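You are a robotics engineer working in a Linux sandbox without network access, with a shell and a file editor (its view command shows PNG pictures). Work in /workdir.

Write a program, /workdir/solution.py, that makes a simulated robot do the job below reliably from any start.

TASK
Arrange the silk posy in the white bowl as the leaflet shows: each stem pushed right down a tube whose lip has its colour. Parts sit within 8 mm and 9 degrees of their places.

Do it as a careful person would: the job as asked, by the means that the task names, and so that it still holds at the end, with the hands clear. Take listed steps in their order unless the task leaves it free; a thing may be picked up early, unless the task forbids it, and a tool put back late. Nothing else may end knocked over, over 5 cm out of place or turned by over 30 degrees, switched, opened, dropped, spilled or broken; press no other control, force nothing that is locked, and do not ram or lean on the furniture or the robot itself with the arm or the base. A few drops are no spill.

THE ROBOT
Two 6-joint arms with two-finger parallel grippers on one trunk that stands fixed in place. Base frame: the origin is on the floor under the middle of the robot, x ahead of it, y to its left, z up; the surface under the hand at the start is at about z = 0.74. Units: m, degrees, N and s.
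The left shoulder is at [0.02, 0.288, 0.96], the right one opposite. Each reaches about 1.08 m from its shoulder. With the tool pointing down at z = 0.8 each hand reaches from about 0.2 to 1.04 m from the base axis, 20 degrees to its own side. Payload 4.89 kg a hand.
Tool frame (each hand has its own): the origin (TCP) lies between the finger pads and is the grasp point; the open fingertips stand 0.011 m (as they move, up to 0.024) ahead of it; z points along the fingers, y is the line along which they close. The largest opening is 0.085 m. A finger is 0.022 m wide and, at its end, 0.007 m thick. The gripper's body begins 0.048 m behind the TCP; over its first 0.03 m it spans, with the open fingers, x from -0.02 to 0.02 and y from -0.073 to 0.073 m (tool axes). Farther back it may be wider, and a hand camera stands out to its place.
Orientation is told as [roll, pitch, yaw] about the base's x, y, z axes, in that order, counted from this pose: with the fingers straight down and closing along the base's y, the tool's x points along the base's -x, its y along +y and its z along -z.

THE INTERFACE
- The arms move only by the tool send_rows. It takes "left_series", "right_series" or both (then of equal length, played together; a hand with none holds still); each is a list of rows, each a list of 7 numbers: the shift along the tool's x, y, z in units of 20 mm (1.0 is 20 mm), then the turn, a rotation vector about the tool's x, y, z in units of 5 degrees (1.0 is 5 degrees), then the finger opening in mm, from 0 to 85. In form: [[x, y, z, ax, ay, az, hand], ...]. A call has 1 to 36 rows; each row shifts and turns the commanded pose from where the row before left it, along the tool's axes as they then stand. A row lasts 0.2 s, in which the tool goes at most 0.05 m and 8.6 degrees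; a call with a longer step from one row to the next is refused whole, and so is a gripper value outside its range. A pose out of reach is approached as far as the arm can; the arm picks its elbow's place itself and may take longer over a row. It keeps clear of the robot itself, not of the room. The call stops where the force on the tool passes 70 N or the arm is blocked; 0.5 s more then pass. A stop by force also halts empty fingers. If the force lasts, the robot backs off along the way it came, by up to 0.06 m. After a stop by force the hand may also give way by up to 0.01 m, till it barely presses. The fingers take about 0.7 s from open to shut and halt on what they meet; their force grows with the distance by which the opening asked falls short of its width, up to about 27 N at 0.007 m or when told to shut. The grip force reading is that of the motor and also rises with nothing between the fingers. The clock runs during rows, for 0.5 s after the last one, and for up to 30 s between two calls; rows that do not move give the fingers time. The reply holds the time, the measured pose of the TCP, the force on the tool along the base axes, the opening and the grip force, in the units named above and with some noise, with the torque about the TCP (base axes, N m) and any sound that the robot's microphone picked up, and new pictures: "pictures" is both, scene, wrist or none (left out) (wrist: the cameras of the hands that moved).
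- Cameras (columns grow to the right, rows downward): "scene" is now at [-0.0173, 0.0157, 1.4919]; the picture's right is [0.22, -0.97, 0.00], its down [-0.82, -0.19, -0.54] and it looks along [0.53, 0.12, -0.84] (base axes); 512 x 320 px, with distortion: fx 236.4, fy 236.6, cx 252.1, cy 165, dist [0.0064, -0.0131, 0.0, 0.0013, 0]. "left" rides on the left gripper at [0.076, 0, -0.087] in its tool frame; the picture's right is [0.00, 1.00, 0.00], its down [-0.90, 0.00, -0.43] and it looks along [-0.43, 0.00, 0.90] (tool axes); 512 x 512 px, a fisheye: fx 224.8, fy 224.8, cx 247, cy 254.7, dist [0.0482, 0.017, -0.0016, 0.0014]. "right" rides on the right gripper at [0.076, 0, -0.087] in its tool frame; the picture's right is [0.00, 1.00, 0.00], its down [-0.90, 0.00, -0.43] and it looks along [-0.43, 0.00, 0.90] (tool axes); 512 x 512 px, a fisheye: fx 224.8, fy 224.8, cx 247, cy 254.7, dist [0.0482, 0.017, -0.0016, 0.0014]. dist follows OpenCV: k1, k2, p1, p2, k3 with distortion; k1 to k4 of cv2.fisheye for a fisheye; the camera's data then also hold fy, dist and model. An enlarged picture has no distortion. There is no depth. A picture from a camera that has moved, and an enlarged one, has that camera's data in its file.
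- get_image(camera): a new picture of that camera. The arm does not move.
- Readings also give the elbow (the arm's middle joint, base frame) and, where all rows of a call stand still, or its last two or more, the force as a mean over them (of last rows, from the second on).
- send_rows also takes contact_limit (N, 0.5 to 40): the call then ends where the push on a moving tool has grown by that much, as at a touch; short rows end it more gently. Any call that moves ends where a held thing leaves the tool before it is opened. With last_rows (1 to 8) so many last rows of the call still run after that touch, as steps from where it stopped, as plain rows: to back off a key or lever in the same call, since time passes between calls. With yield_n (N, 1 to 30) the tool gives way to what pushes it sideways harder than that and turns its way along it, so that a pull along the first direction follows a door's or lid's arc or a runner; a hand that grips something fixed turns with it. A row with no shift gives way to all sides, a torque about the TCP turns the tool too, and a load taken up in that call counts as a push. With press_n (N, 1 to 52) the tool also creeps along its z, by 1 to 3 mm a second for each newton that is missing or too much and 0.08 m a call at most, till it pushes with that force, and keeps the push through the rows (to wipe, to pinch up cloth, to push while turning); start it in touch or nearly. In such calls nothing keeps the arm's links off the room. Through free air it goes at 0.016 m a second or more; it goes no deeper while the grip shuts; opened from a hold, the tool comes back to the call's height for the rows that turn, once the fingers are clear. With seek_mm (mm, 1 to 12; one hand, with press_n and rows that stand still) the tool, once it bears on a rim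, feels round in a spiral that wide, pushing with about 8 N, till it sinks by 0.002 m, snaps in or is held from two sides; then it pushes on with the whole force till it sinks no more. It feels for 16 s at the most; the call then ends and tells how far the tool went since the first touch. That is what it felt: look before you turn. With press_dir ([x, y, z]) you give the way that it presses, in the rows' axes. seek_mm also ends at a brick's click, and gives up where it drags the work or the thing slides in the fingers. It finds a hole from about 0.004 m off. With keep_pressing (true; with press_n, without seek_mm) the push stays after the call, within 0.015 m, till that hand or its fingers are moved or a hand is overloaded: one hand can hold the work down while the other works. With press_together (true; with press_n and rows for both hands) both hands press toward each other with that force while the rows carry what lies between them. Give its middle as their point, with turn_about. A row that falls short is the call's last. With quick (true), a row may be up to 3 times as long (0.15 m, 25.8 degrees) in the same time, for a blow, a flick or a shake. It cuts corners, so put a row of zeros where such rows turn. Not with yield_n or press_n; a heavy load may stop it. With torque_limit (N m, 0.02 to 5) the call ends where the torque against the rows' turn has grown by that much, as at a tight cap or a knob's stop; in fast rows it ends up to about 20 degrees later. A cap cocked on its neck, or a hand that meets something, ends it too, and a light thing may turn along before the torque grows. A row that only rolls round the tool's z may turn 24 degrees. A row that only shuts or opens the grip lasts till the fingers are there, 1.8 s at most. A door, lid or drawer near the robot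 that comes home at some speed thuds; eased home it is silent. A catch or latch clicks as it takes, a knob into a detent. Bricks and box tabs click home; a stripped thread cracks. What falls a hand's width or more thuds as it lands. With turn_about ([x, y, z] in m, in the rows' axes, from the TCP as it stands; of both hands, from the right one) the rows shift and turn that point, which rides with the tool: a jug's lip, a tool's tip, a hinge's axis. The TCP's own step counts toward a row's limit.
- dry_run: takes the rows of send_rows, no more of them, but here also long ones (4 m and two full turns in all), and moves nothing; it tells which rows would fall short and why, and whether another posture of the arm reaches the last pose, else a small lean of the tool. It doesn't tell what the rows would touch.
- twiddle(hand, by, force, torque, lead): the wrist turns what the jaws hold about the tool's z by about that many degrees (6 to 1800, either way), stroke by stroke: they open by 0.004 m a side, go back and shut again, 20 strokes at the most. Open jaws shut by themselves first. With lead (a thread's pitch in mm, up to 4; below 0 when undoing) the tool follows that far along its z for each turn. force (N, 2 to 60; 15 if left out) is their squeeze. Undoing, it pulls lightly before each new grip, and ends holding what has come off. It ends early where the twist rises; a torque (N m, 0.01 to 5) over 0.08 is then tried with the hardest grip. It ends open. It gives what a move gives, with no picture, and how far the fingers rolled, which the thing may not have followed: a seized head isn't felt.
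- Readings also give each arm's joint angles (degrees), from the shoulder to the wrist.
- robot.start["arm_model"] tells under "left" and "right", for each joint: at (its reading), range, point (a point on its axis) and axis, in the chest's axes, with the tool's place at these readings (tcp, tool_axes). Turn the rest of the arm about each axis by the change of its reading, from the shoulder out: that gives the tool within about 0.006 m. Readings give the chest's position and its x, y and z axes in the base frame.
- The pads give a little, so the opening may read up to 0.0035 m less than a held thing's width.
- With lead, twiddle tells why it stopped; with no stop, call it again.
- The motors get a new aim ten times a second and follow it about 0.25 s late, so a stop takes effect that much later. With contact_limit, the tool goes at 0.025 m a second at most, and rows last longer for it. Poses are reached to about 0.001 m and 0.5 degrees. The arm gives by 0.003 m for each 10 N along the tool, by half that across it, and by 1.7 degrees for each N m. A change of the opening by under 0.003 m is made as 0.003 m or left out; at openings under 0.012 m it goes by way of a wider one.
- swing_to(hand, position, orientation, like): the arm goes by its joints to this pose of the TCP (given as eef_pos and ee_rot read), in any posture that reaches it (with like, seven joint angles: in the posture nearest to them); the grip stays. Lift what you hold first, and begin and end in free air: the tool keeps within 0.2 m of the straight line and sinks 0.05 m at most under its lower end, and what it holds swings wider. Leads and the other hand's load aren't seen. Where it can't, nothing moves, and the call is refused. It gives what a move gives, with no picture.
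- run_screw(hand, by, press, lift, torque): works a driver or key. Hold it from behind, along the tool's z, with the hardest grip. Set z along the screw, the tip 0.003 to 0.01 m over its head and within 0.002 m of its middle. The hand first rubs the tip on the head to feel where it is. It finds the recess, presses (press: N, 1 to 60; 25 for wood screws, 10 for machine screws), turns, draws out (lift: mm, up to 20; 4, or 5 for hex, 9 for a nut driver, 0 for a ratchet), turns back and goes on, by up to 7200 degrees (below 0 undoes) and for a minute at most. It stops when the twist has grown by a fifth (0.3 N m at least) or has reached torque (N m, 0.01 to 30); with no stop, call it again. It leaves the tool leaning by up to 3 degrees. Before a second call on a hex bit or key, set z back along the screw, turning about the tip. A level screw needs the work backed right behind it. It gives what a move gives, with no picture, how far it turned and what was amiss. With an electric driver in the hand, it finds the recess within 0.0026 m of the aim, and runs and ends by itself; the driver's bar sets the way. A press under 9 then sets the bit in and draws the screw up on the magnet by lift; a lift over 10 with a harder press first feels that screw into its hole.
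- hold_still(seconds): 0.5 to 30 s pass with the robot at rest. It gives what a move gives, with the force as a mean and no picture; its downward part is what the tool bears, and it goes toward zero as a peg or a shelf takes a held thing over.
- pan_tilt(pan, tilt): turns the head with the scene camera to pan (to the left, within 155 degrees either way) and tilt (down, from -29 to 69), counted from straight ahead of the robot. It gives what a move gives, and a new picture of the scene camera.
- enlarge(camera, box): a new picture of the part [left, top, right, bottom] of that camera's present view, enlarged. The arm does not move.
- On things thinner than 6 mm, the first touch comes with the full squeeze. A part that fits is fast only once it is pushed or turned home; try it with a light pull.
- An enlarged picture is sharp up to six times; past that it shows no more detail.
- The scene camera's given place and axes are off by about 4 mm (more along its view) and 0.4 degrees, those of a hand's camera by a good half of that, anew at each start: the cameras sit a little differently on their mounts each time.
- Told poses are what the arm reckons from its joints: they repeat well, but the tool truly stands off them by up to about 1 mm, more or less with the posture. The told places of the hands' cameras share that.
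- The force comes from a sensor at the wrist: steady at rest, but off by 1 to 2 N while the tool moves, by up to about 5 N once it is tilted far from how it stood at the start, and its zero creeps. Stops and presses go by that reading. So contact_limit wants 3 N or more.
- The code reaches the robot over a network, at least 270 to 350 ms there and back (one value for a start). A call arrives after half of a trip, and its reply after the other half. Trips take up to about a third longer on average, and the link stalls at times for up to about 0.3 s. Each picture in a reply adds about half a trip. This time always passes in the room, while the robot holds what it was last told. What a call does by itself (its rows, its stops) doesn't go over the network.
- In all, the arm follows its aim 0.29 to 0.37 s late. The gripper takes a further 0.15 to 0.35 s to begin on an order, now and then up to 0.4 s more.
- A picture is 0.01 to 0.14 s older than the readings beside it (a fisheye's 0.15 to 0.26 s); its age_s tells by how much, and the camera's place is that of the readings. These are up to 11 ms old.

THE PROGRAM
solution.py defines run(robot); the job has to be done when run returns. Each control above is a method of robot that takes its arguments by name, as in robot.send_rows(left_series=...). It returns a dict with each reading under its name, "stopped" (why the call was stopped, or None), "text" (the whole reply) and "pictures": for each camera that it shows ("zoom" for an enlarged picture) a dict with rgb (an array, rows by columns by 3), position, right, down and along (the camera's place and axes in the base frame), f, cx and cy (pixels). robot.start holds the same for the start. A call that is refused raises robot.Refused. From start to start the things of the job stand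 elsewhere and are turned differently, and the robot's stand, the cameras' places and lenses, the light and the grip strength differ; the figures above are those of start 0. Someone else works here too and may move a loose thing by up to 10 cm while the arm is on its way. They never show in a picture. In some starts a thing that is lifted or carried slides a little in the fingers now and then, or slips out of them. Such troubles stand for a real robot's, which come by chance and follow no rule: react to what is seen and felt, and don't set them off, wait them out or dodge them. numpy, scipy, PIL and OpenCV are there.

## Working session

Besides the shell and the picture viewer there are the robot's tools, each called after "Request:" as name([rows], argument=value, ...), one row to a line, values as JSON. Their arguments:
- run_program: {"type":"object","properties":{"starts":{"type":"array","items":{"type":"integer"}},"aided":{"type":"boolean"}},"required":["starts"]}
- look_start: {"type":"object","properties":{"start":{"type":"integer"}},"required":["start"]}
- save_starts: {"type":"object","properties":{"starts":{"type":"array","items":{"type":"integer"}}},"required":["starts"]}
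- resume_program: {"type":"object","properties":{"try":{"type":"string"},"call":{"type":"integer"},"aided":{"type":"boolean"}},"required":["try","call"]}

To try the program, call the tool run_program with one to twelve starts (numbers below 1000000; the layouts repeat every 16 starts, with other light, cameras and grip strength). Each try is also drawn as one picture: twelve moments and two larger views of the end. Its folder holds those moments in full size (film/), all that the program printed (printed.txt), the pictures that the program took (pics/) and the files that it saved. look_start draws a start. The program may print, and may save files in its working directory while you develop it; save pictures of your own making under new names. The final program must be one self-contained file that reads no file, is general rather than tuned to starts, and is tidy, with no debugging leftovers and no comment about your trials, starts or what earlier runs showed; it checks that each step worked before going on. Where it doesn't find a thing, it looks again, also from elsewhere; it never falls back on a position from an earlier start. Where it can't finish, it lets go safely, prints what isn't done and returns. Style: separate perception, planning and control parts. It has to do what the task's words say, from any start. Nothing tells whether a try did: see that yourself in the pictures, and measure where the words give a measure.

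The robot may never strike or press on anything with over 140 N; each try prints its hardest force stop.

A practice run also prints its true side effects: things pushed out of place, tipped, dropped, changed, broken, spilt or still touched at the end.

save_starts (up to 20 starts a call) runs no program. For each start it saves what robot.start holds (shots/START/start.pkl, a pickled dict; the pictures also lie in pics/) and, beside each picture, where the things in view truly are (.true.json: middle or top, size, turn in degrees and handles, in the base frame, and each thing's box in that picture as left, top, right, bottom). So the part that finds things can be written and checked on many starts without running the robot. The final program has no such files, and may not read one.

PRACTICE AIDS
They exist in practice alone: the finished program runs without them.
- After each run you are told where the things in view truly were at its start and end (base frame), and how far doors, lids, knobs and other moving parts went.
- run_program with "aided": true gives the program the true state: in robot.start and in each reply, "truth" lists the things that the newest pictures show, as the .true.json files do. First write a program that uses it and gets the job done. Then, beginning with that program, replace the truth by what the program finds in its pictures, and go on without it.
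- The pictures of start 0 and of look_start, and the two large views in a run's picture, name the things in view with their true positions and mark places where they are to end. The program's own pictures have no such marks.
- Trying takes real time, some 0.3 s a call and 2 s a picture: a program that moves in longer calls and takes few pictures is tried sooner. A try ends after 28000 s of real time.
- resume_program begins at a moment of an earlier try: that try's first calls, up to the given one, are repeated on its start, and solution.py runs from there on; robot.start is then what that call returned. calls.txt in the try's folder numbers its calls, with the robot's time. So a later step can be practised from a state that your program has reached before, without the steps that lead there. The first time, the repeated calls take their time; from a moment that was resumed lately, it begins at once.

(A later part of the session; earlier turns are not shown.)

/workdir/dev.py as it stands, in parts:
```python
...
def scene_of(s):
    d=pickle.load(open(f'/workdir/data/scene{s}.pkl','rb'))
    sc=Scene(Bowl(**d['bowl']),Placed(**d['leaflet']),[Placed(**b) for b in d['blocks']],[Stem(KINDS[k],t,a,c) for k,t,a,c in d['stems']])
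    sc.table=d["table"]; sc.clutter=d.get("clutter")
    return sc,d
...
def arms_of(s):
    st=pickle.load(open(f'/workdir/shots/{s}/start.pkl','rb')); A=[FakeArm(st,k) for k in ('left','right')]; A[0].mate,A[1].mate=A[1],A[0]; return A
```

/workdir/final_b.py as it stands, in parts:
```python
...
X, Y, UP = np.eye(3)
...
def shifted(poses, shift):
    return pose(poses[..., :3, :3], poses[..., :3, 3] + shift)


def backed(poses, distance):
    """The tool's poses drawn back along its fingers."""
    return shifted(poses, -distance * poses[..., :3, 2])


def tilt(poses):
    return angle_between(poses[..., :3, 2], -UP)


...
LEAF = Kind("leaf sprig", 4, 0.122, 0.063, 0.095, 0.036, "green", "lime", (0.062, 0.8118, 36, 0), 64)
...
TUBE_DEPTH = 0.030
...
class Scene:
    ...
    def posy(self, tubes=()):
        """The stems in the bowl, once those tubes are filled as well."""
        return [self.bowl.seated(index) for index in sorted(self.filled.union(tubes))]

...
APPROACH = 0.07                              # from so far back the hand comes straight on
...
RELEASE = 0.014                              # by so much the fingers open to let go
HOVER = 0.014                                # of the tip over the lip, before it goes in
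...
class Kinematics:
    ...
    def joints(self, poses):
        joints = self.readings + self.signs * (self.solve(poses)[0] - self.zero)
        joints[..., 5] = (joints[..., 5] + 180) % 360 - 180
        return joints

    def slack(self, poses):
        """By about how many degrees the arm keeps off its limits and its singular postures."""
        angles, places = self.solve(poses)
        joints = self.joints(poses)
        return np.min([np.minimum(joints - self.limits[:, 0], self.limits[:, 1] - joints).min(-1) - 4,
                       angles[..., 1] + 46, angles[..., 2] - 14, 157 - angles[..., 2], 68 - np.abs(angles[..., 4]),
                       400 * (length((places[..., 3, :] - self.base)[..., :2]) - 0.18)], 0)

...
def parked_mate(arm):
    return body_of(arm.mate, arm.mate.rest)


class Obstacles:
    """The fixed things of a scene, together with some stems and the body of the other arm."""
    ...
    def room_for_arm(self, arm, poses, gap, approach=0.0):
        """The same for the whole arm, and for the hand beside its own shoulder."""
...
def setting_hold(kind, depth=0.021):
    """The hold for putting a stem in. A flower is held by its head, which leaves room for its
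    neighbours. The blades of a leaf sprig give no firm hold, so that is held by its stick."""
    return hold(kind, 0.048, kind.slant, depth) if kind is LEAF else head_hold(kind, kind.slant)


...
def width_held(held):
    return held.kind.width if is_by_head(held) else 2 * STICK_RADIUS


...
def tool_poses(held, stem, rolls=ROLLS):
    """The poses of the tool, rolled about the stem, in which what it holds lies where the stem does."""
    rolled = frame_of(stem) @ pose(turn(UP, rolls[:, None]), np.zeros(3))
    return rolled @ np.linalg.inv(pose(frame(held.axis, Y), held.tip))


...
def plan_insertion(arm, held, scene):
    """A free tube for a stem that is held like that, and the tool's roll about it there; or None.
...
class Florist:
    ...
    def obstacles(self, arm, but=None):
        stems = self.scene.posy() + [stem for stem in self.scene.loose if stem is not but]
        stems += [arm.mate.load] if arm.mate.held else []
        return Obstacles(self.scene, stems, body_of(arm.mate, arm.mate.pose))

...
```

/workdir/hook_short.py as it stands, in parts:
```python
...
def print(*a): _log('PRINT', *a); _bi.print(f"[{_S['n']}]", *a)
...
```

```bash
cd /workdir; cat src/d_control.py
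```

```text
# =============================================================================
# Control
# =============================================================================

PATIENCE = 8                                 # after so many setbacks in a row, a kind of stem is given up
AIMS = (0, 0.002, -0.002, 0, 0.003, -0.003)  # how far beside a tube's middle a stem is aimed, miss by miss
MOST_ROWS = 36                               # in one call
IMAGE_CIRCLE = 266                           # a fisheye's picture can be enlarged up to this radius, in pixels


class Trouble(Exception):
    """A step has not gone as planned."""


def rows_along(poses):
    """The shifts and turns from pose to pose, in the units of the robot's rows."""
    steps = np.linalg.inv(poses[:-1]) @ poses[1:]
    return np.hstack([steps[:, :3, 3] / 0.02, Rotation.from_matrix(steps[:, :3, :3]).as_rotvec(degrees=True) / 5])


class Arm:
    """One arm with its hand and its camera."""

    def __init__(self, robot, side):
        self.robot, self.side, self.camera = robot, side, Camera()
        self.kinematics = Kinematics(robot.start["arm_model"][side], np.array(robot.start["chest position"]))
        self.lens = {key: robot.start["pictures"][side][key] for key in ("f", "cx", "cy")}
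        self.rest = pose(frame(-UP, -X), [0.42, 0.62 if side == "left" else -0.5, 1.08])
        self.mate = None    # the other arm
        self.asked = WIDE   # the opening that the fingers are told
        self.held = None    # the stem in the hand, in the tool's axes
        self.noted = None   # the opening at which that was measured
        self.read(robot.start)

    def read(self, reply):
        turned = Rotation.from_euler("xyz", reply[self.side + "_ee_rot"], degrees=True).as_matrix()
        self.pose = pose(turned @ frame(-UP, -X), np.array(reply[self.side + "_eef_pos"]))
        self.opening, self.force = reply[self.side + "_finger_gap"], np.array(reply[self.side + "_contact_force"])

    @property
    def gap(self):
        return round(self.asked or self.opening, 3)

    @property
    def load(self):
        """The held stem in the base frame."""
        return self.held.moved(self.pose)

    @property
    def knows_hold(self):
        """Whether the hold is as it was measured. The fingers move a little when a stem slides in them."""
        return self.noted is not None and abs(self.opening - self.noted) < 0.00015

    def distance_to(self, goal):
        return length(goal[:3, 3] - self.pose[:3, 3])

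    def series(self, rows):
        return {self.side + "_series": [[*map(float, row), 1000.0 * self.asked] for row in rows]}

    def send(self, rows, **options):
        """Plays the rows, and tells whether they were stopped."""
        for start in range(0, len(rows), MOST_ROWS):
            try:
                reply = self.robot.send_rows(**self.series(rows[start:start + MOST_ROWS]), **options)
            except self.robot.Refused as refusal:
                raise Trouble(f"a move of the {self.side} hand was refused: {refusal}") from refusal
            self.read(reply)
            if reply["stopped"]:
                return True
        return False

    def can_go(self, way):
        """Asks the robot whether the arm gets along that way without meeting a limit or the robot itself."""
        poses = self.kinematics.along([self.pose] + way)
        rows = rows_along(poses[np.linspace(0, len(poses) - 1, min(len(poses), MOST_ROWS + 1)).astype(int)])
        try:
            return "would fall short" not in self.robot.dry_run(**self.series(rows))["text"]
        except self.robot.Refused:
            return False

    def follow(self, poses, **options):
        stopped = self.send([*rows_along(poses), np.zeros(6)], **options)
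        if self.held and stopped:
            self.send(np.zeros((2, 6)))
        if self.held and self.opening < 0.002:
            name, self.held = self.held.kind.name, None
            raise Trouble(f"the {name} has slipped out of the {self.side} hand")
        return stopped

    def move(self, goal, stride=0.04):
        """Goes straight to the goal through free air."""
        for _ in range(2):
            if self.follow(self.kinematics.between(self.pose, goal, stride)):
                break
            if self.distance_to(goal) < 0.004:
                return
        self.kinematics.failures.append(goal)
        raise Trouble(f"the {self.side} hand has not reached its goal")

    def touches(self, goal, stride=0.004, force=5):
        """Goes straight towards the goal, and tells whether something has stopped it."""
        return self.follow(self.kinematics.between(self.pose, goal, stride), contact_limit=force)

    def settle(self):
        """Waits till both arms are at rest, and reads them."""
        reply = self.robot.hold_still(seconds=0.5)
        self.read(reply)
        self.mate.read(reply)

    def weigh(self):
        """The downward force on the hand at rest."""
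        self.settle()
        return -self.force[2]

    def set_fingers(self, gap):
        self.asked, self.noted = min(gap, WIDE), None
        self.send(np.zeros((3, 6)))

    def let_go(self, gap):
        self.held = None
        self.set_fingers(gap)

    def picture(self, points):
        """An enlarged picture of the part of the camera's view that holds the points."""
        rays = unit(within(self.pose, points) - CAMERA_PLACE) @ CAMERA_AXES
        centre = np.array([self.lens["cx"], self.lens["cy"]])
        pixels = centre + unit(rays[:, :2]) * np.arccos(rays[:, 2:]) * self.lens["f"]
        half = np.clip(np.ptp(pixels, axis=0).max() / 2 + 8, 60, 130)
        offset = np.clip((pixels.min(0) + pixels.max(0)) / 2, half + 1, 511 - half) - centre
        shrink = min(1, IMAGE_CIRCLE / length(np.abs(offset) + half))
        box = [int(edge) for corner in (offset - half, offset + half) for edge in centre + shrink * corner]
        return self.robot.enlarge(camera=self.side, box=box)["pictures"]["zoom"]


def around(points, margin):
    """The points together with a margin to all sides."""
    return (np.atleast_2d(points)[:, None] + margin * np.vstack([np.eye(3), -np.eye(3)])).reshape(-1, 3)


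class Florist:
    """Does the job, stem by stem."""

    def __init__(self, robot):
        self.arms = left, right = Arm(robot, "left"), Arm(robot, "right")
        left.mate, right.mate = right, left
        self.scene, self.calibrated = Scene(), False
        self.standpoints = cycle([(0, 0, 0), (-0.03, 0.06, 20), (0.02, -0.06, -20)])

    # ----- getting about -----

    def obstacles(self, arm, but=None):
        stems = self.scene.posy() + [stem for stem in self.scene.loose if stem is not but]
        stems += [arm.mate.load] if arm.mate.held else []
        return Obstacles(self.scene, stems, body_of(arm.mate, arm.mate.pose))

    def travel(self, arm, goal, gap=None):
        """Goes to the goal round all that is known. From a tight spot an empty hand first draws back."""
        obstacles = self.obstacles(arm)
        if not arm.held and obstacles.room_for_hand(arm.pose, gap or arm.gap) < 0.003:
            arm.touches(backed(arm.pose, APPROACH), 0.01)
        arm.asked = gap or arm.asked
        way = next(filter(arm.can_go, plan_ways(arm, goal, obstacles)), None)
        if way is None:
            raise Trouble(f"there is no free way for the {arm.side} hand")
        for corner in way:
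            arm.move(corner)

    def park(self, arm):
        if arm.distance_to(arm.rest) > 0.01:
            self.travel(arm, arm.rest)

    # ----- looking -----

    def look(self, arm, points):
        view = View(arm.picture(points), arm.camera)
        for each in self.arms:
            view.cover_with_hand(each.pose, each.opening)
        view.cover_with_heads(self.scene.posy())
        return view

    def look_from(self, arm, viewpoints, points):
        """Views of the points from those of the viewpoints that the arm gets to."""
        views = []
        for viewpoint in viewpoints:
            with suppress(Trouble):
                self.travel(arm, viewpoint, WIDE)
                views.append(self.look(arm, points))
        return views

    def look_closely(self, arm, stem):
        self.park(arm.mate)
        return self.look_from(arm, plan_looks(arm, stem, self.obstacles(arm, but=stem)), around(stem.ends, 0.035))

    def survey(self):
        """Views of the whole table from above, each time from somewhat different places."""
        views, (ahead, aside, yaw) = [], next(self.standpoints)
        for arm, rows in zip(self.arms, ((0.62, 0.44, 0.26), (-0.28, -0.1, 0.08))):
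            self.park(arm.mate)
            pictures = []
            for x, y in [(0.42, y) for y in rows] + [(0.62, y) for y in rows[::-1]]:
                below, forward = np.array([x + ahead, y + aside, TABLE]), heading(yaw)
                self.travel(arm, pose(frame(-UP, -forward), below + forward * CAMERA_PLACE[0] + 0.32 * UP), WIDE)
                pictures.append(arm.picture(below + np.outer([-0.19, 0.22], forward)))
            if not arm.camera.cast.any():
                arm.camera.cast = colour_cast(pictures)
            views += [View(picture, arm.camera) for picture in pictures]
        return views

    def calibrate(self):
        """Learns how the cameras sit on the hands, from the lips of the empty bowl."""
        views, middle = [], self.scene.bowl.centre + 0.07 * UP
        for arm, side in zip(self.arms[::-1], (-1, 1)):
            self.park(arm.mate)
            for yaw, pitch, distance in ((0, 0, 0.26), (-100 * side, 0, 0.19), (70 * side, 0, 0.19), (0, -20, 0.19)):
                axes = turn(UP, yaw) @ turn(Y, pitch) @ frame(-UP, -X)
                goal = pose(axes, middle - axes @ (distance * unit([-0.2, 0, 1]) + CAMERA_PLACE))
                if arm.kinematics.slack(goal) > 0 and self.obstacles(arm).room_for_arm(arm, goal, WIDE) > 0.015:
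                    views += self.look_from(arm, [goal], around(middle, 0.085))
        bowl = calibrate(views, [arm.camera for arm in self.arms], self.scene.bowl)
        if bowl is None:
            raise Trouble("the lips in the bowl do not show")
        self.scene.bowl, self.calibrated = bowl, True

    def take_stock(self):
        """Finds everything on the table anew."""
        scene, views = self.scene, self.survey()
        rough = search_bowl(views)
        if scene.bowl:
            rough.yaw += 90 * round((scene.bowl.yaw - rough.yaw) / 90)
        scene.bowl, scene.leaflet = rough, find_leaflet(views)
        if not self.calibrated:
            self.calibrate()
        for view in views:
            view.remount()
            view.cover_with_heads(scene.posy())
        scene.bowl = refine_bowl(views, scene.bowl) or scene.bowl
        scene.table, scene.leaflet, scene.blocks = find_table(views), find_leaflet(views), find_blocks(views)
        scene.clutter = find_clutter(views, scene)
        found = find_stems(views, scene, ndimage.binary_dilation(scene.table, iterations=12))
        scene.loose = [stem for kind in KINDS
                       for stem in [s for s in found if s.kind is kind][:len(scene.free_tubes(kind))]]

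    def inspect(self, arm, stem):
        """Measures a loose stem and its neighbours from close by."""
        views = self.look_closely(arm, stem)
        for each in self.scene.loose:
            if each is stem or sum(view.shows(each.at(np.array([0, each.kind.head]))).all() for view in views) >= 2:
                seen = measure_stem(views, each, self.scene) if len(views) >= 2 else None
                if seen:
                    each.tip, each.axis = seen.tip, seen.axis
                elif each is stem:
                    raise Trouble(f"the {stem.kind.name} is no longer where it was")

    def measure_hold(self, holder):
        """Measures with both cameras how the stem sits in the holder's hand, if it shows in this pose."""
        holder.settle()
        stem = holder.load
        views = [self.look(arm, around(stem.at(np.array([0, stem.kind.head])), 0.02)) for arm in self.arms]
        if seen := measure_held(views, stem):
            holder.held, holder.noted = seen.moved(np.linalg.inv(holder.pose)), holder.opening
        else:
            holder.noted = None
            holder.kinematics.failures.append(holder.pose)

    def review(self, arm, tubes, views):
        """Takes those tubes off the filled ones whose stems show neither in the views nor on a closer look."""
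        for tube in sorted(tubes):
            stem = self.scene.bowl.seated(tube)
            if not is_seated(views, stem) and not is_seated(self.look_closely(arm, stem), stem):
                self.scene.filled.remove(tube)
        if not self.scene.filled >= tubes:
            raise Trouble("a stem does not stand in its tube")

    def review_posy(self):
        arm = min(self.arms, key=lambda arm: length(self.scene.bowl.centre - arm.kinematics.base))
        self.park(arm.mate)
        views = self.look_from(arm, plan_round(arm, self.scene), around(self.scene.bowl.centre + 0.14 * UP, 0.13))
        self.scene.bowl = refine_bowl(views, self.scene.bowl) or self.scene.bowl
        self.review(arm, set(self.scene.filled), views)

    # ----- handling a stem -----

    def choose_grip(self):
        """The next grip, planned on a close look at its stem."""
        scene, inspected = self.scene, []
        while grip := plan_job(self.arms, scene):
            if grip.stem in inspected:
                return grip
            with self.attempt(grip):
                self.inspect(grip.arm, grip.stem)
            inspected.append(grip.stem)
            closer = plan_grip(grip.arm, grip.stem, scene, [stem for stem in scene.loose if stem is not grip.stem])
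            if cost_of(closer) < min(grip.cost + 2, AWKWARD):
                return closer
        raise Trouble(f"no {scene.next_kind().name} is to be had")

    @contextmanager
    def attempt(self, grip):
        """Keeps a grip in mind if it leads to trouble, so that another one is preferred next time."""
        try:
            yield
        except Trouble:
            grip.arm.kinematics.failures.append(grip.pose)
            raise

    def reach(self, grip):
        """Brings the hand near to a grip, from where it comes straight on."""
        self.travel(grip.arm, backed(grip.pose, APPROACH), grip.gap)
        grip.arm.move(backed(grip.pose, 0.045))

    def grip(self, grip):
        """Comes on and closes the hand on a stem. False, with the hand drawn back, if it has not got it."""
        arm = grip.arm
        if not arm.touches(grip.pose) or arm.distance_to(grip.pose) < 0.003:
            held = grip.stem.moved(np.linalg.inv(arm.pose))
            arm.set_fingers(0)
            if (0.45 if is_by_head(held) else 0.8) * width_held(held) < arm.opening < width_held(held) + 0.004:
                arm.held = held
                return True
            arm.set_fingers(max(grip.gap, arm.opening + 0.006))
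        arm.move(backed(grip.pose, APPROACH), 0.015)
        return False

    def pick(self, grip):
        """Takes a loose stem up. One that sticks, and would take its block along, is put back."""
        arm, name = grip.arm, grip.stem.kind.name
        self.reach(grip)
        tare = arm.weigh()
        if not self.grip(grip):
            raise Trouble(f"the {arm.side} hand has not got the {name}")
        if arm.touches(shifted(grip.pose, grip.away * 0.03), force=12) or arm.weigh() > tare + 2.5:
            arm.touches(grip.pose, force=12)
            arm.let_go(grip.gap)
            arm.move(backed(arm.pose, APPROACH), 0.015)
            raise Trouble(f"the {name} does not come free")
        self.scene.loose.remove(grip.stem)
        arm.move(shifted(grip.pose, grip.away * LIFT), 0.025)

    def push(self, grip):
        """Pushes a stem along the table, till it lies more freely."""
        arm, stem = grip.arm, grip.stem
        self.reach(grip)
        if arrived := not arm.touches(grip.pose):
            arm.touches(shifted(grip.pose, grip.away * PUSH), force=4)
            stem.tip = stem.tip + grip.away * max(arm.distance_to(grip.pose) - 0.007, 0)
        arm.move(backed(arm.pose, APPROACH), 0.015)
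        if not arrived:
            raise Trouble(f"the {arm.side} hand has not got to the {stem.kind.name}")

    def show(self, holder):
        """Brings the hands together and measures the hold."""
        self.park(holder.mate)
        meeting = plan_meeting(holder, self.scene)
        if meeting is None:
            raise Trouble("there is no room for the hands to meet")
        self.travel(holder, meeting[0])
        self.travel(holder.mate, meeting[1], WIDE)
        self.measure_hold(holder)

    def hand_over(self, giver):
        """Has the other hand take the stem by its head, and returns the arm that holds it then."""
        grip = plan_take(giver, self.scene)
        if grip is None:
            return giver
        self.reach(grip)
        if not self.grip(grip):
            return giver
        giver.let_go(0.022)
        giver.move(backed(giver.pose, 0.09), 0.02)
        giver.set_fingers(WIDE)
        self.measure_hold(grip.arm)
        return grip.arm

    def insert(self, arm, aside):
        """Pushes the held stem right down a tube, aiming that far beside its middle, and lets go.
        False if it is still in the hand."""
        scene = self.scene
        self.park(arm.mate)
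        plan = plan_insertion(arm, arm.held, scene)
        if plan is None:
            raise Trouble(f"the {arm.side} hand cannot bring the {arm.held.kind.name} to a tube")
        tube, roll = plan

        def at_depth(depth):
            seated = scene.bowl.seated(tube)
            home = tool_poses(arm.held, seated, np.array([roll]))[0]
            return shifted(home, seated.axis * (TUBE_DEPTH - depth) + aside * unit(np.cross(home[:3, 1], seated.axis)))

        above = shifted(at_depth(-HOVER), 0.04 * UP)
        self.travel(arm, above)
        arm.settle()
        if not arm.knows_hold:
            return False
        view = self.look(arm, around(scene.bowl.centre + 0.07 * UP, 0.07))
        view.cover_with_heads([arm.load])
        bowl = refine_bowl([view], scene.bowl)
        if bowl is None:
            raise Trouble("the bowl is no longer where it was")
        scene.bowl = bowl
        if arm.touches(at_depth(-HOVER), 0.005) or not self.push_home(arm, at_depth(0), bowl.seated(tube)):
            arm.move(at_depth(-HOVER), 0.004)
            arm.move(above, 0.015)
            return False
        arm.let_go(arm.opening + RELEASE)
        scene.filled.add(tube)
        arm.move(backed(arm.pose, APPROACH), 0.01)
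        self.review(arm, {tube}, [self.look(arm, around(bowl.seated(tube).ends, 0.03))])
        return True

    def push_home(self, arm, aim, seated):
        """Pushes the stem into its tube, in line with that pose, and tells whether it has met the bottom.
        A stick that is held firmly draws the hand into line where it touches, and is pushed on from there."""
        def short_by(tool):
            return (arm.held.moved(tool).tip - seated.tip) @ seated.axis

        def in_line(short):
            return shifted(aim, seated.axis * (short - short_by(aim)))

        arm.move(in_line(TUBE_DEPTH + 0.005), 0.003)
        short = np.inf
        while arm.knows_hold and (arm.touches(in_line(0.006), 0.002, 7) or arm.touches(in_line(-0.007), 0.001, 5)):
            aim, before, short = arm.pose, short, short_by(arm.pose)
            if short < 0.004:
                return short > -0.0035 and (arm.knows_hold or not is_by_head(arm.held))
            if is_by_head(arm.held) or short > before - 0.002:
                break
        return False

    def lower(self, arm, goal):
        """Lowers the held stem towards the goal till it touches, and lets go."""
        arm.touches(goal, force=4)
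        self.scene.loose.append(arm.load)
        arm.let_go(arm.opening + RELEASE)
        arm.move(backed(arm.pose, APPROACH), 0.015)

    def put_down(self, arm):
        """Lays the held stem on a free place of the table."""
        self.park(arm.mate)
        goal = plan_put_down(arm, self.scene)
        if goal is None:
            raise Trouble(f"there is no free place for the {arm.held.kind.name}")
        self.travel(arm, shifted(goal, UP * APPROACH))
        self.lower(arm, goal)

    def place_next(self):
        """Puts one more stem into the bowl, or else lays one down where it is easier to take."""
        grip = self.choose_grip()
        arm, kind = grip.arm, grip.stem.kind
        with self.attempt(grip):
            self.park(arm.mate)
            if grip.pushes:
                return self.push(grip)
            self.pick(grip)
            misses = 0
            for _ in AIMS:
                if kind is not self.scene.next_kind() or not is_of_use(arm.held):
                    return self.put_down(arm)
                self.show(arm)
                if arm.knows_hold and kind is not LEAF and not is_ready(arm.held):
                    arm = self.hand_over(arm)
                if arm.knows_hold and is_ready(arm.held):
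                    if self.insert(arm, AIMS[misses]):
                        return None
                    misses += arm.knows_hold
            raise Trouble(f"the {kind.name} does not go into its tube")

    # ----- the whole job -----

    def free_hands(self):
        for arm in self.arms:
            if arm.held:
                self.put_down(arm)

    def arrange(self):
        """Fills the tubes, as far as it can, and checks the posy. True if that check has come to its end."""
        scene, in_doubt, setbacks, most = self.scene, True, 0, 0
        while True:
            try:
                if in_doubt:
                    self.free_hands()
                    self.take_stock()
                    in_doubt = False
                if scene.next_kind() is None:
                    self.review_posy()
                    return True
                self.place_next()
            except Trouble as trouble:
                print(f"Looking again: {trouble}.")
                in_doubt = True
            setbacks = 0 if len(scene.filled) > most else setbacks + (1 if in_doubt else 0.5)
            most = max(most, len(scene.filled))
            if setbacks >= PATIENCE:
                if scene.next_kind() is None or not self.calibrated:
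                    return False
                scene.given_up.add(scene.next_kind())
                setbacks = 0

    def withdraw(self):
        """Lets go of what is still held, if need be on the spot, and takes the hands away from the table."""
        with suppress(Trouble):
            self.free_hands()
        for arm in self.arms:
            try:
                if arm.held:
                    self.lower(arm, shifted(arm.pose, UP * (TABLE + FINGERTIP - arm.pose[2, 3])))
                self.park(arm)
            except Trouble as trouble:
                print(f"While withdrawing: {trouble}.")


def run(robot):
    florist = Florist(robot)
    checked = florist.arrange()
    florist.withdraw()
    missing = [f"{len(tubes)} x {kind.name}" for kind in KINDS if (tubes := florist.scene.free_tubes(kind))]
    missing += [] if checked else ["the last check of the posy"]
    print(f"Not done: {', '.join(missing)}." if missing else "The posy is arranged.")
```

```bash
cd /workdir; ls runs/042_start57; cat runs/042_start57/printed.txt; wc -l runs/042_start57/calls.txt; cat t39.py; cat hook.py; cat dev.py
```

```text
calls.txt
film
film.png
pics
printed.txt
solution.py
Looking again: the left hand cannot bring the leaf sprig to a tube.
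Looking again: the left hand cannot bring the leaf sprig to a tube.
Looking again: the left hand cannot bring the leaf sprig to a tube.
Looking again: the left hand cannot bring the leaf sprig to a tube.
Looking again: the left hand cannot bring the leaf sprig to a tube.
Looking again: the left hand cannot bring the leaf sprig to a tube.
Looking again: the left hand cannot bring the leaf sprig to a tube.
Looking again: the left hand cannot bring the leaf sprig to a tube.
Looking again: the cream rose does not go into its tube.
Not done: 1 x leaf sprig.
1600 runs/042_start57/calls.txt
from ev import *
import sys
run=sys.argv[1]; start=int(run.split('start')[1])
pm=picmap(run); ns=sorted(pm)
first=[picture(run,n) for n in ns[:12]]; cams=[Camera(cast=colour_cast(first[:6])),Camera(cast=colour_cast(first[6:]))]
S=[View(p,cams[i//6]) for i,p in enumerate(first)]
sc=Scene(); sc.bowl=search_bowl(S)
C=[View(picture(run,n),cams[1 if i<4 else 0]) for i,n in enumerate(ns[12:20])]
sc.bowl=calibrate(C,cams,sc.bowl)
for v in S: v.remount()
print(sc.bowl,[len(sight_lips(v,sc.bowl)) for v in S],[len(sight_lips(v,sc.bowl)) for v in C],[c.cast for c in cams]); sc.bowl=refine_bowl(S,sc.bowl) or sc.bowl; sc.table,sc.leaflet,sc.blocks=find_table(S),find_leaflet(S),find_blocks(S); sc.clutter=find_clutter(S,sc)
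found=find_stems(S,sc,ndimage.binary_dilation(sc.table,iterations=12))
sc.loose=[stem for kind in KINDS for stem in [s for s in found if s.kind is kind][:kind.count]]
print(sc.bowl)
for s in found: print(s.kind.name,s.tip.round(3),s.head.round(3),round(s.score,2),s in sc.loose)
pickle.dump(dict(bowl=vars(sc.bowl),leaflet=vars(sc.leaflet),blocks=[vars(b) for b in sc.blocks],stems=[(KINDS.index(x.kind),x.tip,x.axis,x.score) for x in sc.loose],table=sc.table,clutter=sc.clutter,cams=[vars(c) for c in cams]),open(f'data/scene{start}.pkl','wb'))
A=arms_of(start%16)
rose=min(sc.loose,key=lambda s:length(s.at(.09)-[.498,.231,.751]))
for n in (0,4,8,12):
    print(n,[(lambda g:g and (round(g.cost,1),g.pushes))(plan_grip(a,rose,sc,[],range(n))) for a in A])


# ---- dev hook ----
import pickle as _pk, time as _time, traceback as _tb, builtins as _bi
_LOG = open('dev.txt', 'w', buffering=1); _EV = []; _S = dict(t=0, n=0, pic=None, truth=[], F=None)
def _log(*a): _bi.print(f"[{_S['n']:4d} {_S['t']:6.1f}]", *a, file=_LOG)
def print(*a): _log('PRINT', *a); _bi.print(f"[{_S['n']}]", *a)
def _st(x): return x and (KINDS.index(x.kind), x.tip.copy(), x.axis.copy(), x.score)
def _state(f):
    sc = f.scene
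    return dict(bowl=sc.bowl and vars(sc.bowl).copy(), leaflet=sc.leaflet and vars(sc.leaflet).copy(), blocks=[vars(b).copy() for b in sc.blocks], loose=[_st(x) for x in sc.loose], filled=set(sc.filled),
                arms=[dict(pose=a.pose, opening=a.opening, asked=a.asked, held=_st(a.held), cam=vars(a.camera).copy()) for a in f.arms])
class _Robot:
    def __init__(s, r): s.r = r; s.start = r.start; s.Refused = r.Refused
    def __getattr__(s, k):
        def call(**kw):
            rep = getattr(s.r, k)(**kw); _S['n'] += 1; _S['t'] = rep.get('t', _S['t']); _S['rep'] = rep
            if rep.get('stopped') and 'as much as was asked' not in rep['stopped']: _log('   stop:', rep['stopped'][:200])
            for w in ('short', 'sound', 'microphone', 'thud'):
                if w in rep['text'][:rep['text'].find('truth')]: i = rep['text'].find(w); _log('   TEXT', rep['text'][max(0, i - 60):i + 160].replace('\n', ' ')); break
            if k == 'enlarge': _S['truth'] = rep.get('truth', [])
            return rep
        return call
def _mm(v): return np.round(np.array(v) * 1000, 1).tolist()
def _hold(h):
    sl = np.degrees(np.arctan2(-h.axis[0], -h.axis[2])); pl = place_held(h)
    return f'pl {pl*1000:.1f} sl {sl:.1f} side {np.degrees(np.arcsin(h.axis[1])):.1f} at {_mm(h.at(pl))} score {h.score:.2f}'
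def _true(x):
    c = x.at(x.kind.length / 2); ts = [np.array(t['centre']) - c for t in _S['truth'] if t['name'] == x.kind.name]
    e = min(ts, key=length, default=None)
    return '' if e is None or length(e) > .04 else f'truth-me {_mm(e)} along {e@x.axis*1000:.1f}'
def _wrap(cls, name, before=None, after=None):
    old = getattr(cls, name) if cls else globals()[name]
    def new(*a, **k):
        c = before(*a, **k) if before else None
        r = old(*a, **k)
        if after: after(r, c, *a, **k)
        return r
    setattr(cls, name, new) if cls else globals().__setitem__(name, new)
def _save(): _pk.dump(_EV, open('events.pkl', 'wb'))
def _ev(tag, **k): _EV.append(dict(tag=tag, n=_S['n'], state=_state(_S['F']), truth=_S['truth'], **k))
_wrap(Arm, 'follow', None, lambda r, c, a, p, **k: (not k and a.distance_to(p[-1]) > .004) and _log('  off goal', a.side, r, _mm(a.pose[:3, 3] - p[-1][:3, 3]), p[-1][:3, 3].round(2)))
def _look(r, c, f, arm, *a): r.n = _S['n']; r.side = arm.side; _ev('look', side=arm.side)
_wrap(Florist, 'look', None, _look)
def _stock(r, c, f):
    sc = f.scene; _log('STOCK', np.round(list(vars(sc.bowl).values()), 4), 'blocks', len(sc.blocks), *[f'{x.kind.name[:4]} {x.score:.2f}' for x in sc.loose]); _ev('stock', table=sc.table, clutter=sc.clutter)
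_wrap(Florist, 'take_stock', None, _stock)
_wrap(None, 'measure_stem', None, lambda r, c, v, x, sc: (_log('  stem', x.kind.name, x.head.round(3), 'NONE' if r is None else f'score {r.score:.2f} dtip {_mm(r.tip-x.tip)} dhead {_mm(r.head-x.head)} z {_mm([r.tip[2]-TABLE, r.head[2]-TABLE])} {_true(r)}'), _ev('stem', views=[w.n for w in v], before=_st(x), after=_st(r))))
_wrap(None, 'measure_held', None, lambda r, c, v, x: (_log('  held', 'NONE' if r is None else f'score {r.score:.2f} dtip {_mm(r.tip-x.tip)} dhead {_mm(r.head-x.head)} {_true(r)}'), _ev('held', views=[w.n for w in v], before=_st(x), after=_st(r))))
_wrap(Florist, 'measure_hold', None, lambda r, c, f, a: _log('  hold', a.side, _hold(a.held), 'gap', a.opening, '' if a.knows_hold else 'UNKNOWN'))
_wrap(Florist, 'grip', lambda f, g: _log('GRIP', g.arm.side, g.stem.kind.name, g.stem.head.round(3), _hold(g.stem.moved(np.linalg.inv(g.pose))), f'gap {g.gap} cost {g.cost:.1f} tilt {tilt(g.pose):.0f}'), lambda r, c, f, g: _log('  got', r, g.arm.opening))
def _tipe(a, g):
    if not a.held: return ''
    e = a.load.tip - a.held.moved(g).tip; ax = a.load.axis; return f'tip off {length(np.cross(e, ax))*1000:.1f}'
_wrap(Arm, 'touches', None, lambda r, c, a, g, *x, **k: _log('  feel', a.side, r, f'left {a.distance_to(g)*1000:.1f}', _tipe(a, g), _S['rep'][a.side + '_contact_force'], a.opening))
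_wrap(Arm, 'move', None, lambda r, c, a, g, *x: x == (0.003,) and _log('  pre', _tipe(a, g)))
_wrap(None, 'is_seated', None, lambda r, c, v, x: (r or _log('  NOT SEATED', x.kind.name, len(v), _true(x)), _ev('seated', views=[w.n for w in v], stem=_st(x), ok=r)))
_wrap(None, 'refine_bowl', None, lambda r, c, v, b: _log('  bowl', r and (_mm([r.x - b.x, r.y - b.y]), round(float(r.yaw - b.yaw), 1)), [len(sight_lips(w, r or b)) for w in v]))
_wrap(None, 'plan_insertion', None, lambda r, c, a, h, sc: a.held is h and _log('INSERT', a.side, r and (r[0], int(r[1]))))
_wrap(Florist, 'insert', None, lambda r, c, f, a, o: (_log('  inserted', r, len(f.scene.filled), 'aside', o, 'gap', a.opening), _ev('insert', ok=r), _save()))
_wrap(Florist, 'push', lambda f, g: _log('PUSH', g.arm.side, g.stem.kind.name, g.stem.head.round(3), g.away.round(2), f'cost {g.cost:.1f} tilt {tilt(g.pose):.0f}'))
_wrap(Arm, 'weigh', None, lambda r, c, a: _log('  weigh', round(r, 2)))
_wrap(Florist, 'put_down', lambda f, a: _log('PUT DOWN', a.side))
def run(robot):
    t0 = _time.time(); f = _S['F'] = Florist(_Robot(robot))
    try: _bi.print('done', f.arrange()); f.withdraw()
    except Exception: _log(_tb.format_exc()); _bi.print('CRASH', _tb.format_exc()[-300:])
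    _ev('end'); _save(); _bi.print('filled', len(f.scene.filled), 't', _S['t'], 'real', round(_time.time() - t0), 'cpu', round(_time.process_time()), 'MB', __import__('resource').getrusage(0).ru_maxrss >> 10)
import glob,pickle,time,sys
for f in sorted(glob.glob('/workdir/src/[a-d]_*.py')): exec(compile(open(f).read(),f,'exec'))
def load(s):
    log=pickle.load(open(f'/workdir/data/survey{s}.pkl','rb')); cams={k:Camera() for k in ('left','right')}
    for k in cams: cams[k].cast=colour_cast([r['pictures']['zoom'] for n,r in log if n=='survey' and r['side']==k])
    V={'survey':[],'calib':[]}
    for n,r in log:
        v=View(r['pictures']['zoom'],cams[r['side']]); v.rgb=r['pictures']['zoom']['rgb']; v.side=r['side']; V[n].append(v)
    truth={}
    for n,r in log:
        for t in r['truth']: truth[(t['name'],tuple(t['centre']))]=t
    return V['survey'],V['calib'],cams,list(truth.values())
def loadc(s):
    S,C,cams,T=load(s); b,c,_=pickle.load(open('/workdir/data/calib.pkl','rb'))[s]
    for k in cams: cams[k].shift,cams[k].twist=c[k]
    for v in S+C: v.remount()
    return S,C,Bowl(**b),T
COL={LEAF:(0,255,0),LAVENDER:(255,0,200),CREAM:(0,255,255),PINK:(255,160,255),RED:(0,0,255)}
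def draw(v,stems,scale=1):
    im=cv2.resize(v.rgb[...,::-1],None,fx=scale,fy=scale,interpolation=cv2.INTER_CUBIC)
    for st in stems:
        uv=np.round(((v.project(st.at(np.array([0,st.kind.bare,st.kind.head,st.kind.length])))+.5)*scale-.5)*16).astype(int)
        if np.abs(uv).max()>3e4*scale: continue
        cv2.line(im,tuple(uv[0]),tuple(uv[3]),COL[st.kind],1,cv2.LINE_AA,4)
        for p in uv: cv2.circle(im,tuple(p),24,(255,255,255),-1,cv2.LINE_AA,4)
        cv2.putText(im,f'{st.score:.2f}',tuple(uv[2]//16+[8,-8]),0,.4,(255,255,0))
    return im
def scene_of(s):
    d=pickle.load(open(f'/workdir/data/scene{s}.pkl','rb'))
    sc=Scene(Bowl(**d['bowl']),Placed(**d['leaflet']),[Placed(**b) for b in d['blocks']],[Stem(KINDS[k],t,a,c) for k,t,a,c in d['stems']])
    sc.table=d["table"]; sc.clutter=d.get("clutter")
    return sc,d
def topmap(sc,wood=None,k=600):
    W,H=int(1.4*k),int(.8*k); px=lambda p:(int((.84-p[1])*k),int((.96-p[0])*k))
    im=np.zeros((H,W,3),np.uint8)
    if wood is not None: im[:]=cv2.resize((wood[::-1,::-1]*70).astype(np.uint8),(W,H))[...,None]
    for b in sc.blocks: cv2.polylines(im,[np.array([px(b.centre+heading(b.yaw+45+a)*BLOCK_HALF*2**.5) for a in (0,90,180,270)])],True,(80,160,220))
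    cv2.circle(im,px(sc.bowl.centre),int(k*BOWL_RADIUS),(255,255,255))
    l=sc.leaflet; cv2.line(im,px(l.centre+heading(l.yaw+90)*.213),px(l.centre-heading(l.yaw+90)*.213),(255,255,255))
    for st in sc.loose+[sc.bowl.seated(i) for i in sc.filled]:
        for c,r in zip(*st.spheres()): cv2.circle(im,px(c),max(1,int(r*k)),COL[st.kind],1)
        if st.tip[2]>.756 or (st.head[2]>.772 and not st.is_upright): cv2.putText(im,f'{(st.tip[2]-TABLE)*1000:.0f}/{(st.head[2]-TABLE)*1000:.0f}',px(st.head),0,.35,(255,255,0))
    return im
class FakeArm:
    def __init__(s,st,side):
        s.side=side; s.kinematics=Kinematics(st['arm_model'][side],np.array(st['chest position'])); s.gap=.085; s.held=None
        s.rest=pose(frame(-UP,-X),[.42,.62 if side=='left' else -.5,1.08]); s.pose=s.rest
def arms_of(s):
    st=pickle.load(open(f'/workdir/shots/{s}/start.pkl','rb')); A=[FakeArm(st,k) for k in ('left','right')]; A[0].mate,A[1].mate=A[1],A[0]; return A
```

```bash
cd /workdir; export OMP_NUM_THREADS=1; (python3 verify.py 042 > /tmp/v042.txt 2>&1 &) ; sed -i '/^A=arms_of/,$d' t39.py; cat ev.py; python3 t39.py 042_start57; sed -n 1,5p runs/042_start57/calls.txt | cut -c1-250
```

```text
from dev import *
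import json
def events(run): return pickle.load(open(f'/workdir/runs/{run}/events.pkl','rb'))
@cache
def picmap(run):
    import os
    calls=[int(l.split()[0]) for l in open(f'/workdir/runs/{run}/calls.txt') if 'enlarge' in l]
    pics=sorted(int(f.split('_')[0]) for f in os.listdir(f'/workdir/runs/{run}/pics') if f.endswith('zoom.png'))
    assert len(calls)==len(pics),(len(calls),len(pics))
    return dict(zip(calls,pics))
def picture(run,n):
    n=picmap(run)[n]
    d=json.load(open(f'/workdir/runs/{run}/pics/{n:03d}_zoom.json')); d['rgb']=cv2.imread(f'/workdir/runs/{run}/pics/{n:03d}_zoom.png')[...,::-1].copy(); return d
def st_(x): return x and Stem(KINDS[x[0]],x[1],x[2],x[3])
def view_of(run,e):
    a=e['state']['arms'][e['side']=='right']; p=picture(run,e['n']); v=View(p,Camera(**a['cam'])); v.rgb=p['rgb']; v.n=e['n']; v.side=e['side']
    for b in e['state']['arms']: v.cover_with_hand(b['pose'],b['opening'])
    if e['state']['filled']: v.cover_with_heads([Bowl(**e['state']['bowl']).seated(i) for i in e['state']['filled']])
    return v
def sheet(ims,cols,out,size=None):
    ims=[cv2.resize(i,(size,size),interpolation=cv2.INTER_AREA) if size else i for i in ims]
    while len(ims)%cols: ims.append(ims[0]*0)
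    cv2.imwrite(out,np.vstack([np.hstack(ims[i:i+cols]) for i in range(0,len(ims),cols)]))
def gam(im,g=.7): return (255*(im/255.)**g).astype(np.uint8)
Bowl(x=np.float64(0.5656134803075917), y=np.float64(0.15335998916575663), yaw=np.float64(-5.892680729555574)) [0, 2, 15, 16, 0, 0, 0, 6, 14, 16, 1, 0] [17, 17, 17, 17, 17, 17, 17, 17] [array([ 0.0253714 , -0.05762022]), array([ 0.00337803, -0.0276131 ])]
Bowl(x=np.float64(0.5654309258706098), y=np.float64(0.15318136456224268), yaw=np.float64(-5.890222197057118))
pink rose [0.273 0.354 0.739] [0.402 0.352 0.76 ] 0.8 True
pink rose [0.459 0.149 0.744] [0.334 0.183 0.765] 0.79 True
cream rose [ 0.409 -0.004  0.744] [0.416 0.104 0.769] 0.78 True
cream rose [0.519 0.02  0.744] [0.628 0.026 0.763] 0.78 True
leaf sprig [0.355 0.659 0.742] [0.444 0.628 0.758] 0.78 True
pink rose [ 0.363 -0.088  0.742] [0.309 0.029 0.763] 0.77 True
red rose [0.812 0.406 0.744] [0.674 0.452 0.763] 0.77 True
leaf sprig [ 0.669 -0.032  0.744] [ 0.595 -0.089  0.759] 0.76 True
leaf sprig [0.58  0.302 0.744] [0.501 0.352 0.76 ] 0.76 True
cream rose [0.382 0.214 0.742] [0.357 0.319 0.767] 0.76 True
pink rose [ 0.451 -0.246  0.744] [ 0.555 -0.324  0.76 ] 0.75 True
cream rose [0.595 0.525 0.76 ] [0.516 0.454 0.794] 0.75 True
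leaf sprig [ 0.33  -0.284  0.742] [ 0.41  -0.333  0.76 ] 0.75 True
lavender stem [ 0.46  -0.049  0.748] [ 0.46  -0.049  0.843] 0.56 True
lavender stem [0.462 0.544 0.748] [0.462 0.544 0.843] 0.55 True
lavender stem [ 0.392 -0.196  0.748] [ 0.392 -0.196  0.843] 0.53 True
lavender stem [0.39  0.393 0.748] [0.39  0.393 0.843] 0.52 True
pink rose [0.53  0.346 0.743] [0.404 0.352 0.777] 0.41 False
pink rose [ 0.37  -0.091  0.785] [0.313 0.027 0.786] 0.4 False
1 0.2 s dry_run
2 2.9 s send_rows
3 3.3 s dry_run
4 6.5 s send_rows
5 6.8 s enlarge
```

View /workdir/runs/042_start57/film.png

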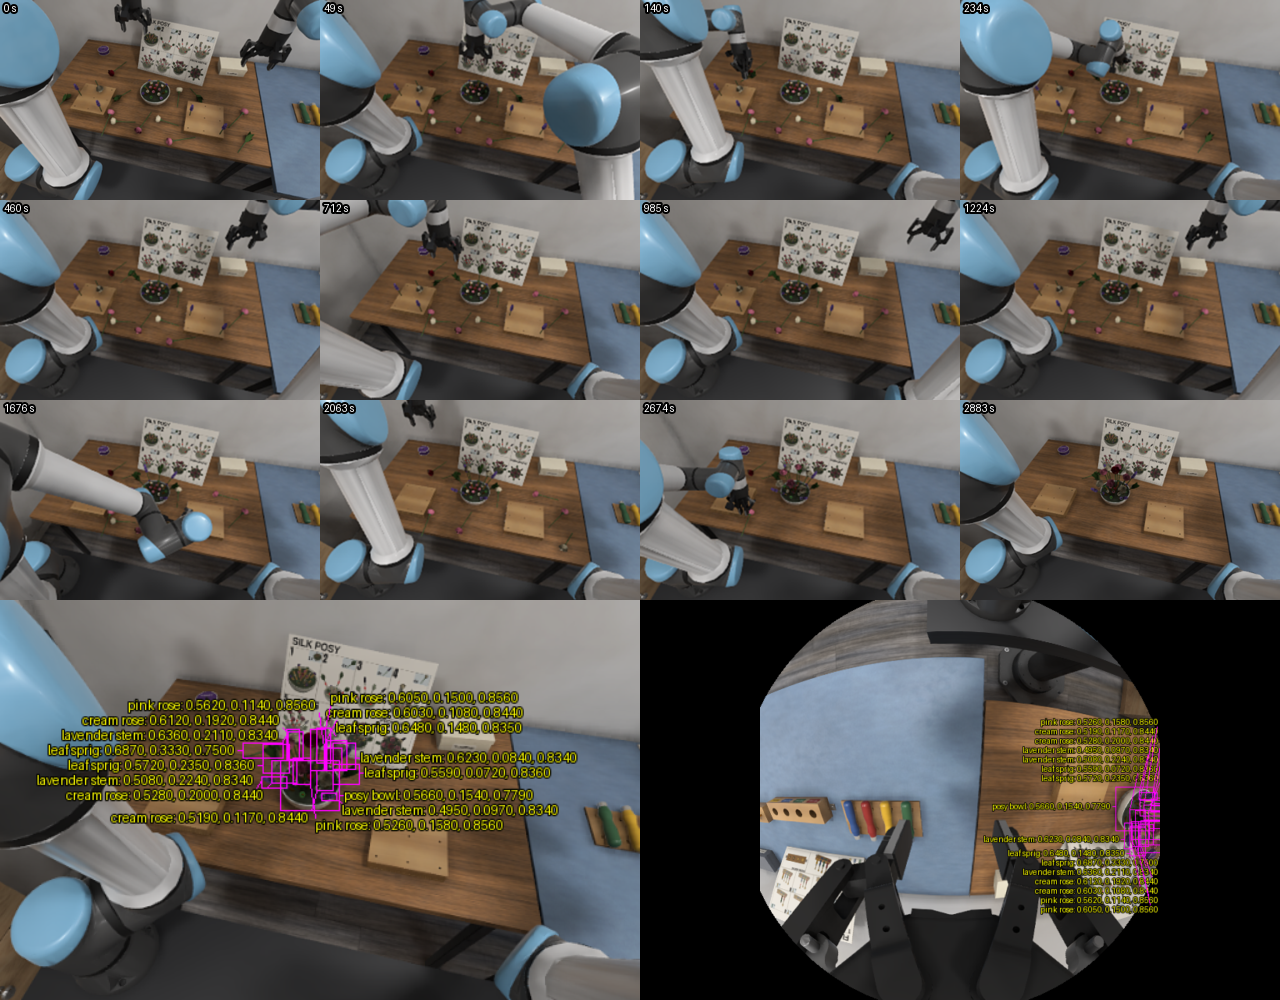

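```bash
cd /workdir; export OMP_NUM_THREADS=1; cat > t44.py <<'E'
from dev import *
sc,d=scene_of(57); A=arms_of(9)
print(sc.leaflet)
for i in range(4): print(i, sc.bowl.tube(i))
sc.loose=[s for s in sc.loose if s.kind is not LEAF]
def diag(arm,held,tube):
    rolls=np.arange(0,360,5); obstacles=Obstacles(sc, sc.posy()+sc.loose, parked_mate(arm))
    seated = sc.bowl.seated(tube)
    poses = tool_poses(held, seated, rolls)
    above = shifted(poses, seated.axis * (TUBE_DEPTH + HOVER))
    ends = [poses, above, shifted(above, UP * 0.04), backed(poses, APPROACH)]
    room = np.minimum(obstacles.room_for_arm(arm, poses, width_held(held) + RELEASE, APPROACH), obstacles.room_for_arm(arm, above, width_held(held)))
    wraps = np.ptp([arm.kinematics.joints(end)[:, 5] for end in ends], axis=0) > 90
    sl=np.min([arm.kinematics.slack(e) for e in ends],0)
    for r,ro,w,s,t in zip(rolls,room,wraps,sl,tilt(poses)):
        if ro>-0.004 and s>-6: print('   ',r,f'room {ro*1000:.1f} wrap {w} slack {s:.1f} tilt {t:.0f}')
for tube in range(4):
    sc.filled=set(range(4))-{tube}
    print(tube,[plan_insertion(a,setting_hold(LEAF),sc) for a in A])
sc.filled={0,1,3}
for a in A:
    print(a.side); diag(a,setting_hold(LEAF),2)
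E
python3 t44.py; cat /tmp/v042.txt
```

```text
Placed(x=np.float64(0.731634785773025), y=np.float64(0.10601676361243789), yaw=np.float64(-9.302355058278591))
0 (array([0.62710359, 0.14681875, 0.8118    ]), array([ 0.58468195, -0.06032016,  0.80901699]))
1 (array([0.57179354, 0.21485403, 0.8118    ]), array([0.06032016, 0.58468195, 0.80901699]))
2 (array([0.50375826, 0.15954398, 0.8118    ]), array([-0.58468195,  0.06032016,  0.80901699]))
3 (array([0.55906831, 0.0915087 , 0.8118    ]), array([-0.06032016, -0.58468195,  0.80901699]))
0 [(0, np.int64(180)), (0, np.int64(180))]
1 [(1, np.int64(180)), (1, np.int64(180))]
2 [None, (2, np.int64(180))]
3 [(3, np.int64(180)), (3, np.int64(180))]
left
    145 room -2.4 wrap False slack -5.7 tilt 38
    150 room 2.7 wrap False slack -5.2 tilt 36
    155 room 5.9 wrap False slack -4.7 tilt 34
    160 room 5.9 wrap False slack -4.2 tilt 32
    165 room 5.9 wrap False slack -3.7 tilt 30
    170 room 5.9 wrap False slack -3.2 tilt 29
    175 room 5.9 wrap False slack -2.7 tilt 28
    180 room 5.9 wrap False slack -2.5 tilt 28
    185 room 5.9 wrap False slack -2.4 tilt 28
    190 room 5.9 wrap False slack -2.2 tilt 29
    195 room 5.9 wrap False slack -2.1 tilt 30
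    200 room 5.9 wrap False slack -2.0 tilt 32
    205 room 5.9 wrap False slack -1.8 tilt 34
    210 room 2.7 wrap False slack -1.7 tilt 36
    215 room -2.4 wrap False slack -1.6 tilt 38
    250 room 0.5 wrap False slack -0.6 tilt 58
    255 room 0.1 wrap False slack -0.4 tilt 61
    260 room -0.1 wrap False slack -0.2 tilt 63
    265 room -0.3 wrap False slack 0.0 tilt 66
    270 room -0.5 wrap False slack -0.0 tilt 69
right
    110 room 0.5 wrap False slack 19.7 tilt 58
    145 room -2.4 wrap False slack 30.0 tilt 38
    150 room 2.7 wrap False slack 32.4 tilt 36
    155 room 5.9 wrap False slack 34.9 tilt 34
    160 room 5.9 wrap False slack 36.0 tilt 32
    165 room 5.9 wrap False slack 33.6 tilt 30
    170 room 5.9 wrap False slack 31.4 tilt 29
    175 room 5.9 wrap False slack 29.5 tilt 28
    180 room 5.9 wrap False slack 27.7 tilt 28
    185 room 5.9 wrap False slack 26.2 tilt 28
    190 room 5.9 wrap False slack 20.4 tilt 29
    195 room 5.9 wrap False slack 9.7 tilt 30
042_start56 | [0.572 0.077] | pin 5.4,+1.5 r18 | pin 5.0,-0.5 r18 | pin 4.2,+0.7 r18 | pin 6.9,-1.6 r18 | red 7.0,+10.9 r22
042_start57 | [0.565 0.156] | pin 6.4,+0.5 r17 | pin 5.9,+1.5 r18 | pin 7.4,+1.3 r18 | pin 5.7,+2.2 r18 | red 4.8,+10.5 r22
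042_start58 | [0.571 0.139] | pin 11.5,+0.6 r18 | pin 9.0,+1.3 r18 | pin 5.7,+1.7 r18 | pin 6.5,+2.3 r18 | red 7.4,+14.0 r23
042_start59 | [0.504 0.175] | pin 3.9,+1.2 r18 | pin 7.4,+1.0 r18 | pin 8.5,+3.8 r18 | pin 7.6,+2.2 r18 | red 5.7,+11.9 r22
042_start60 | [0.551 0.075] | pin 6.1,-1.2 r17 | pin 5.8,+0.2 r17 | pin 4.2,+0.2 r18 | pin 5.6,-0.7 r17 | red 2.9,+10.2 r22
042_start61 | [0.588 0.111] | pin 5.3,+1.1 r18 | pin 5.7,+1.2 r18 | pin 7.1,+1.8 r18 | pin 7.1,+1.2 r18 | red 8.1,+10.5 r21
042_start62 | [0.559 0.099] | pin 6.9,-0.4 r17 | pin 4.9,+1.8 r18 | pin 5.3,-0.4 r17 | pin 7.4,-0.8 r17 | red 1.0,+8.7 r21
042_start63 | [0.583 0.215] | pin 4.7,+2.5 r18 | pin 6.8,+1.9 r18 | pin 8.6,+2.7 r18 | pin 6.4,+3.0 r18 | red 5.6,+10.8 r22
```

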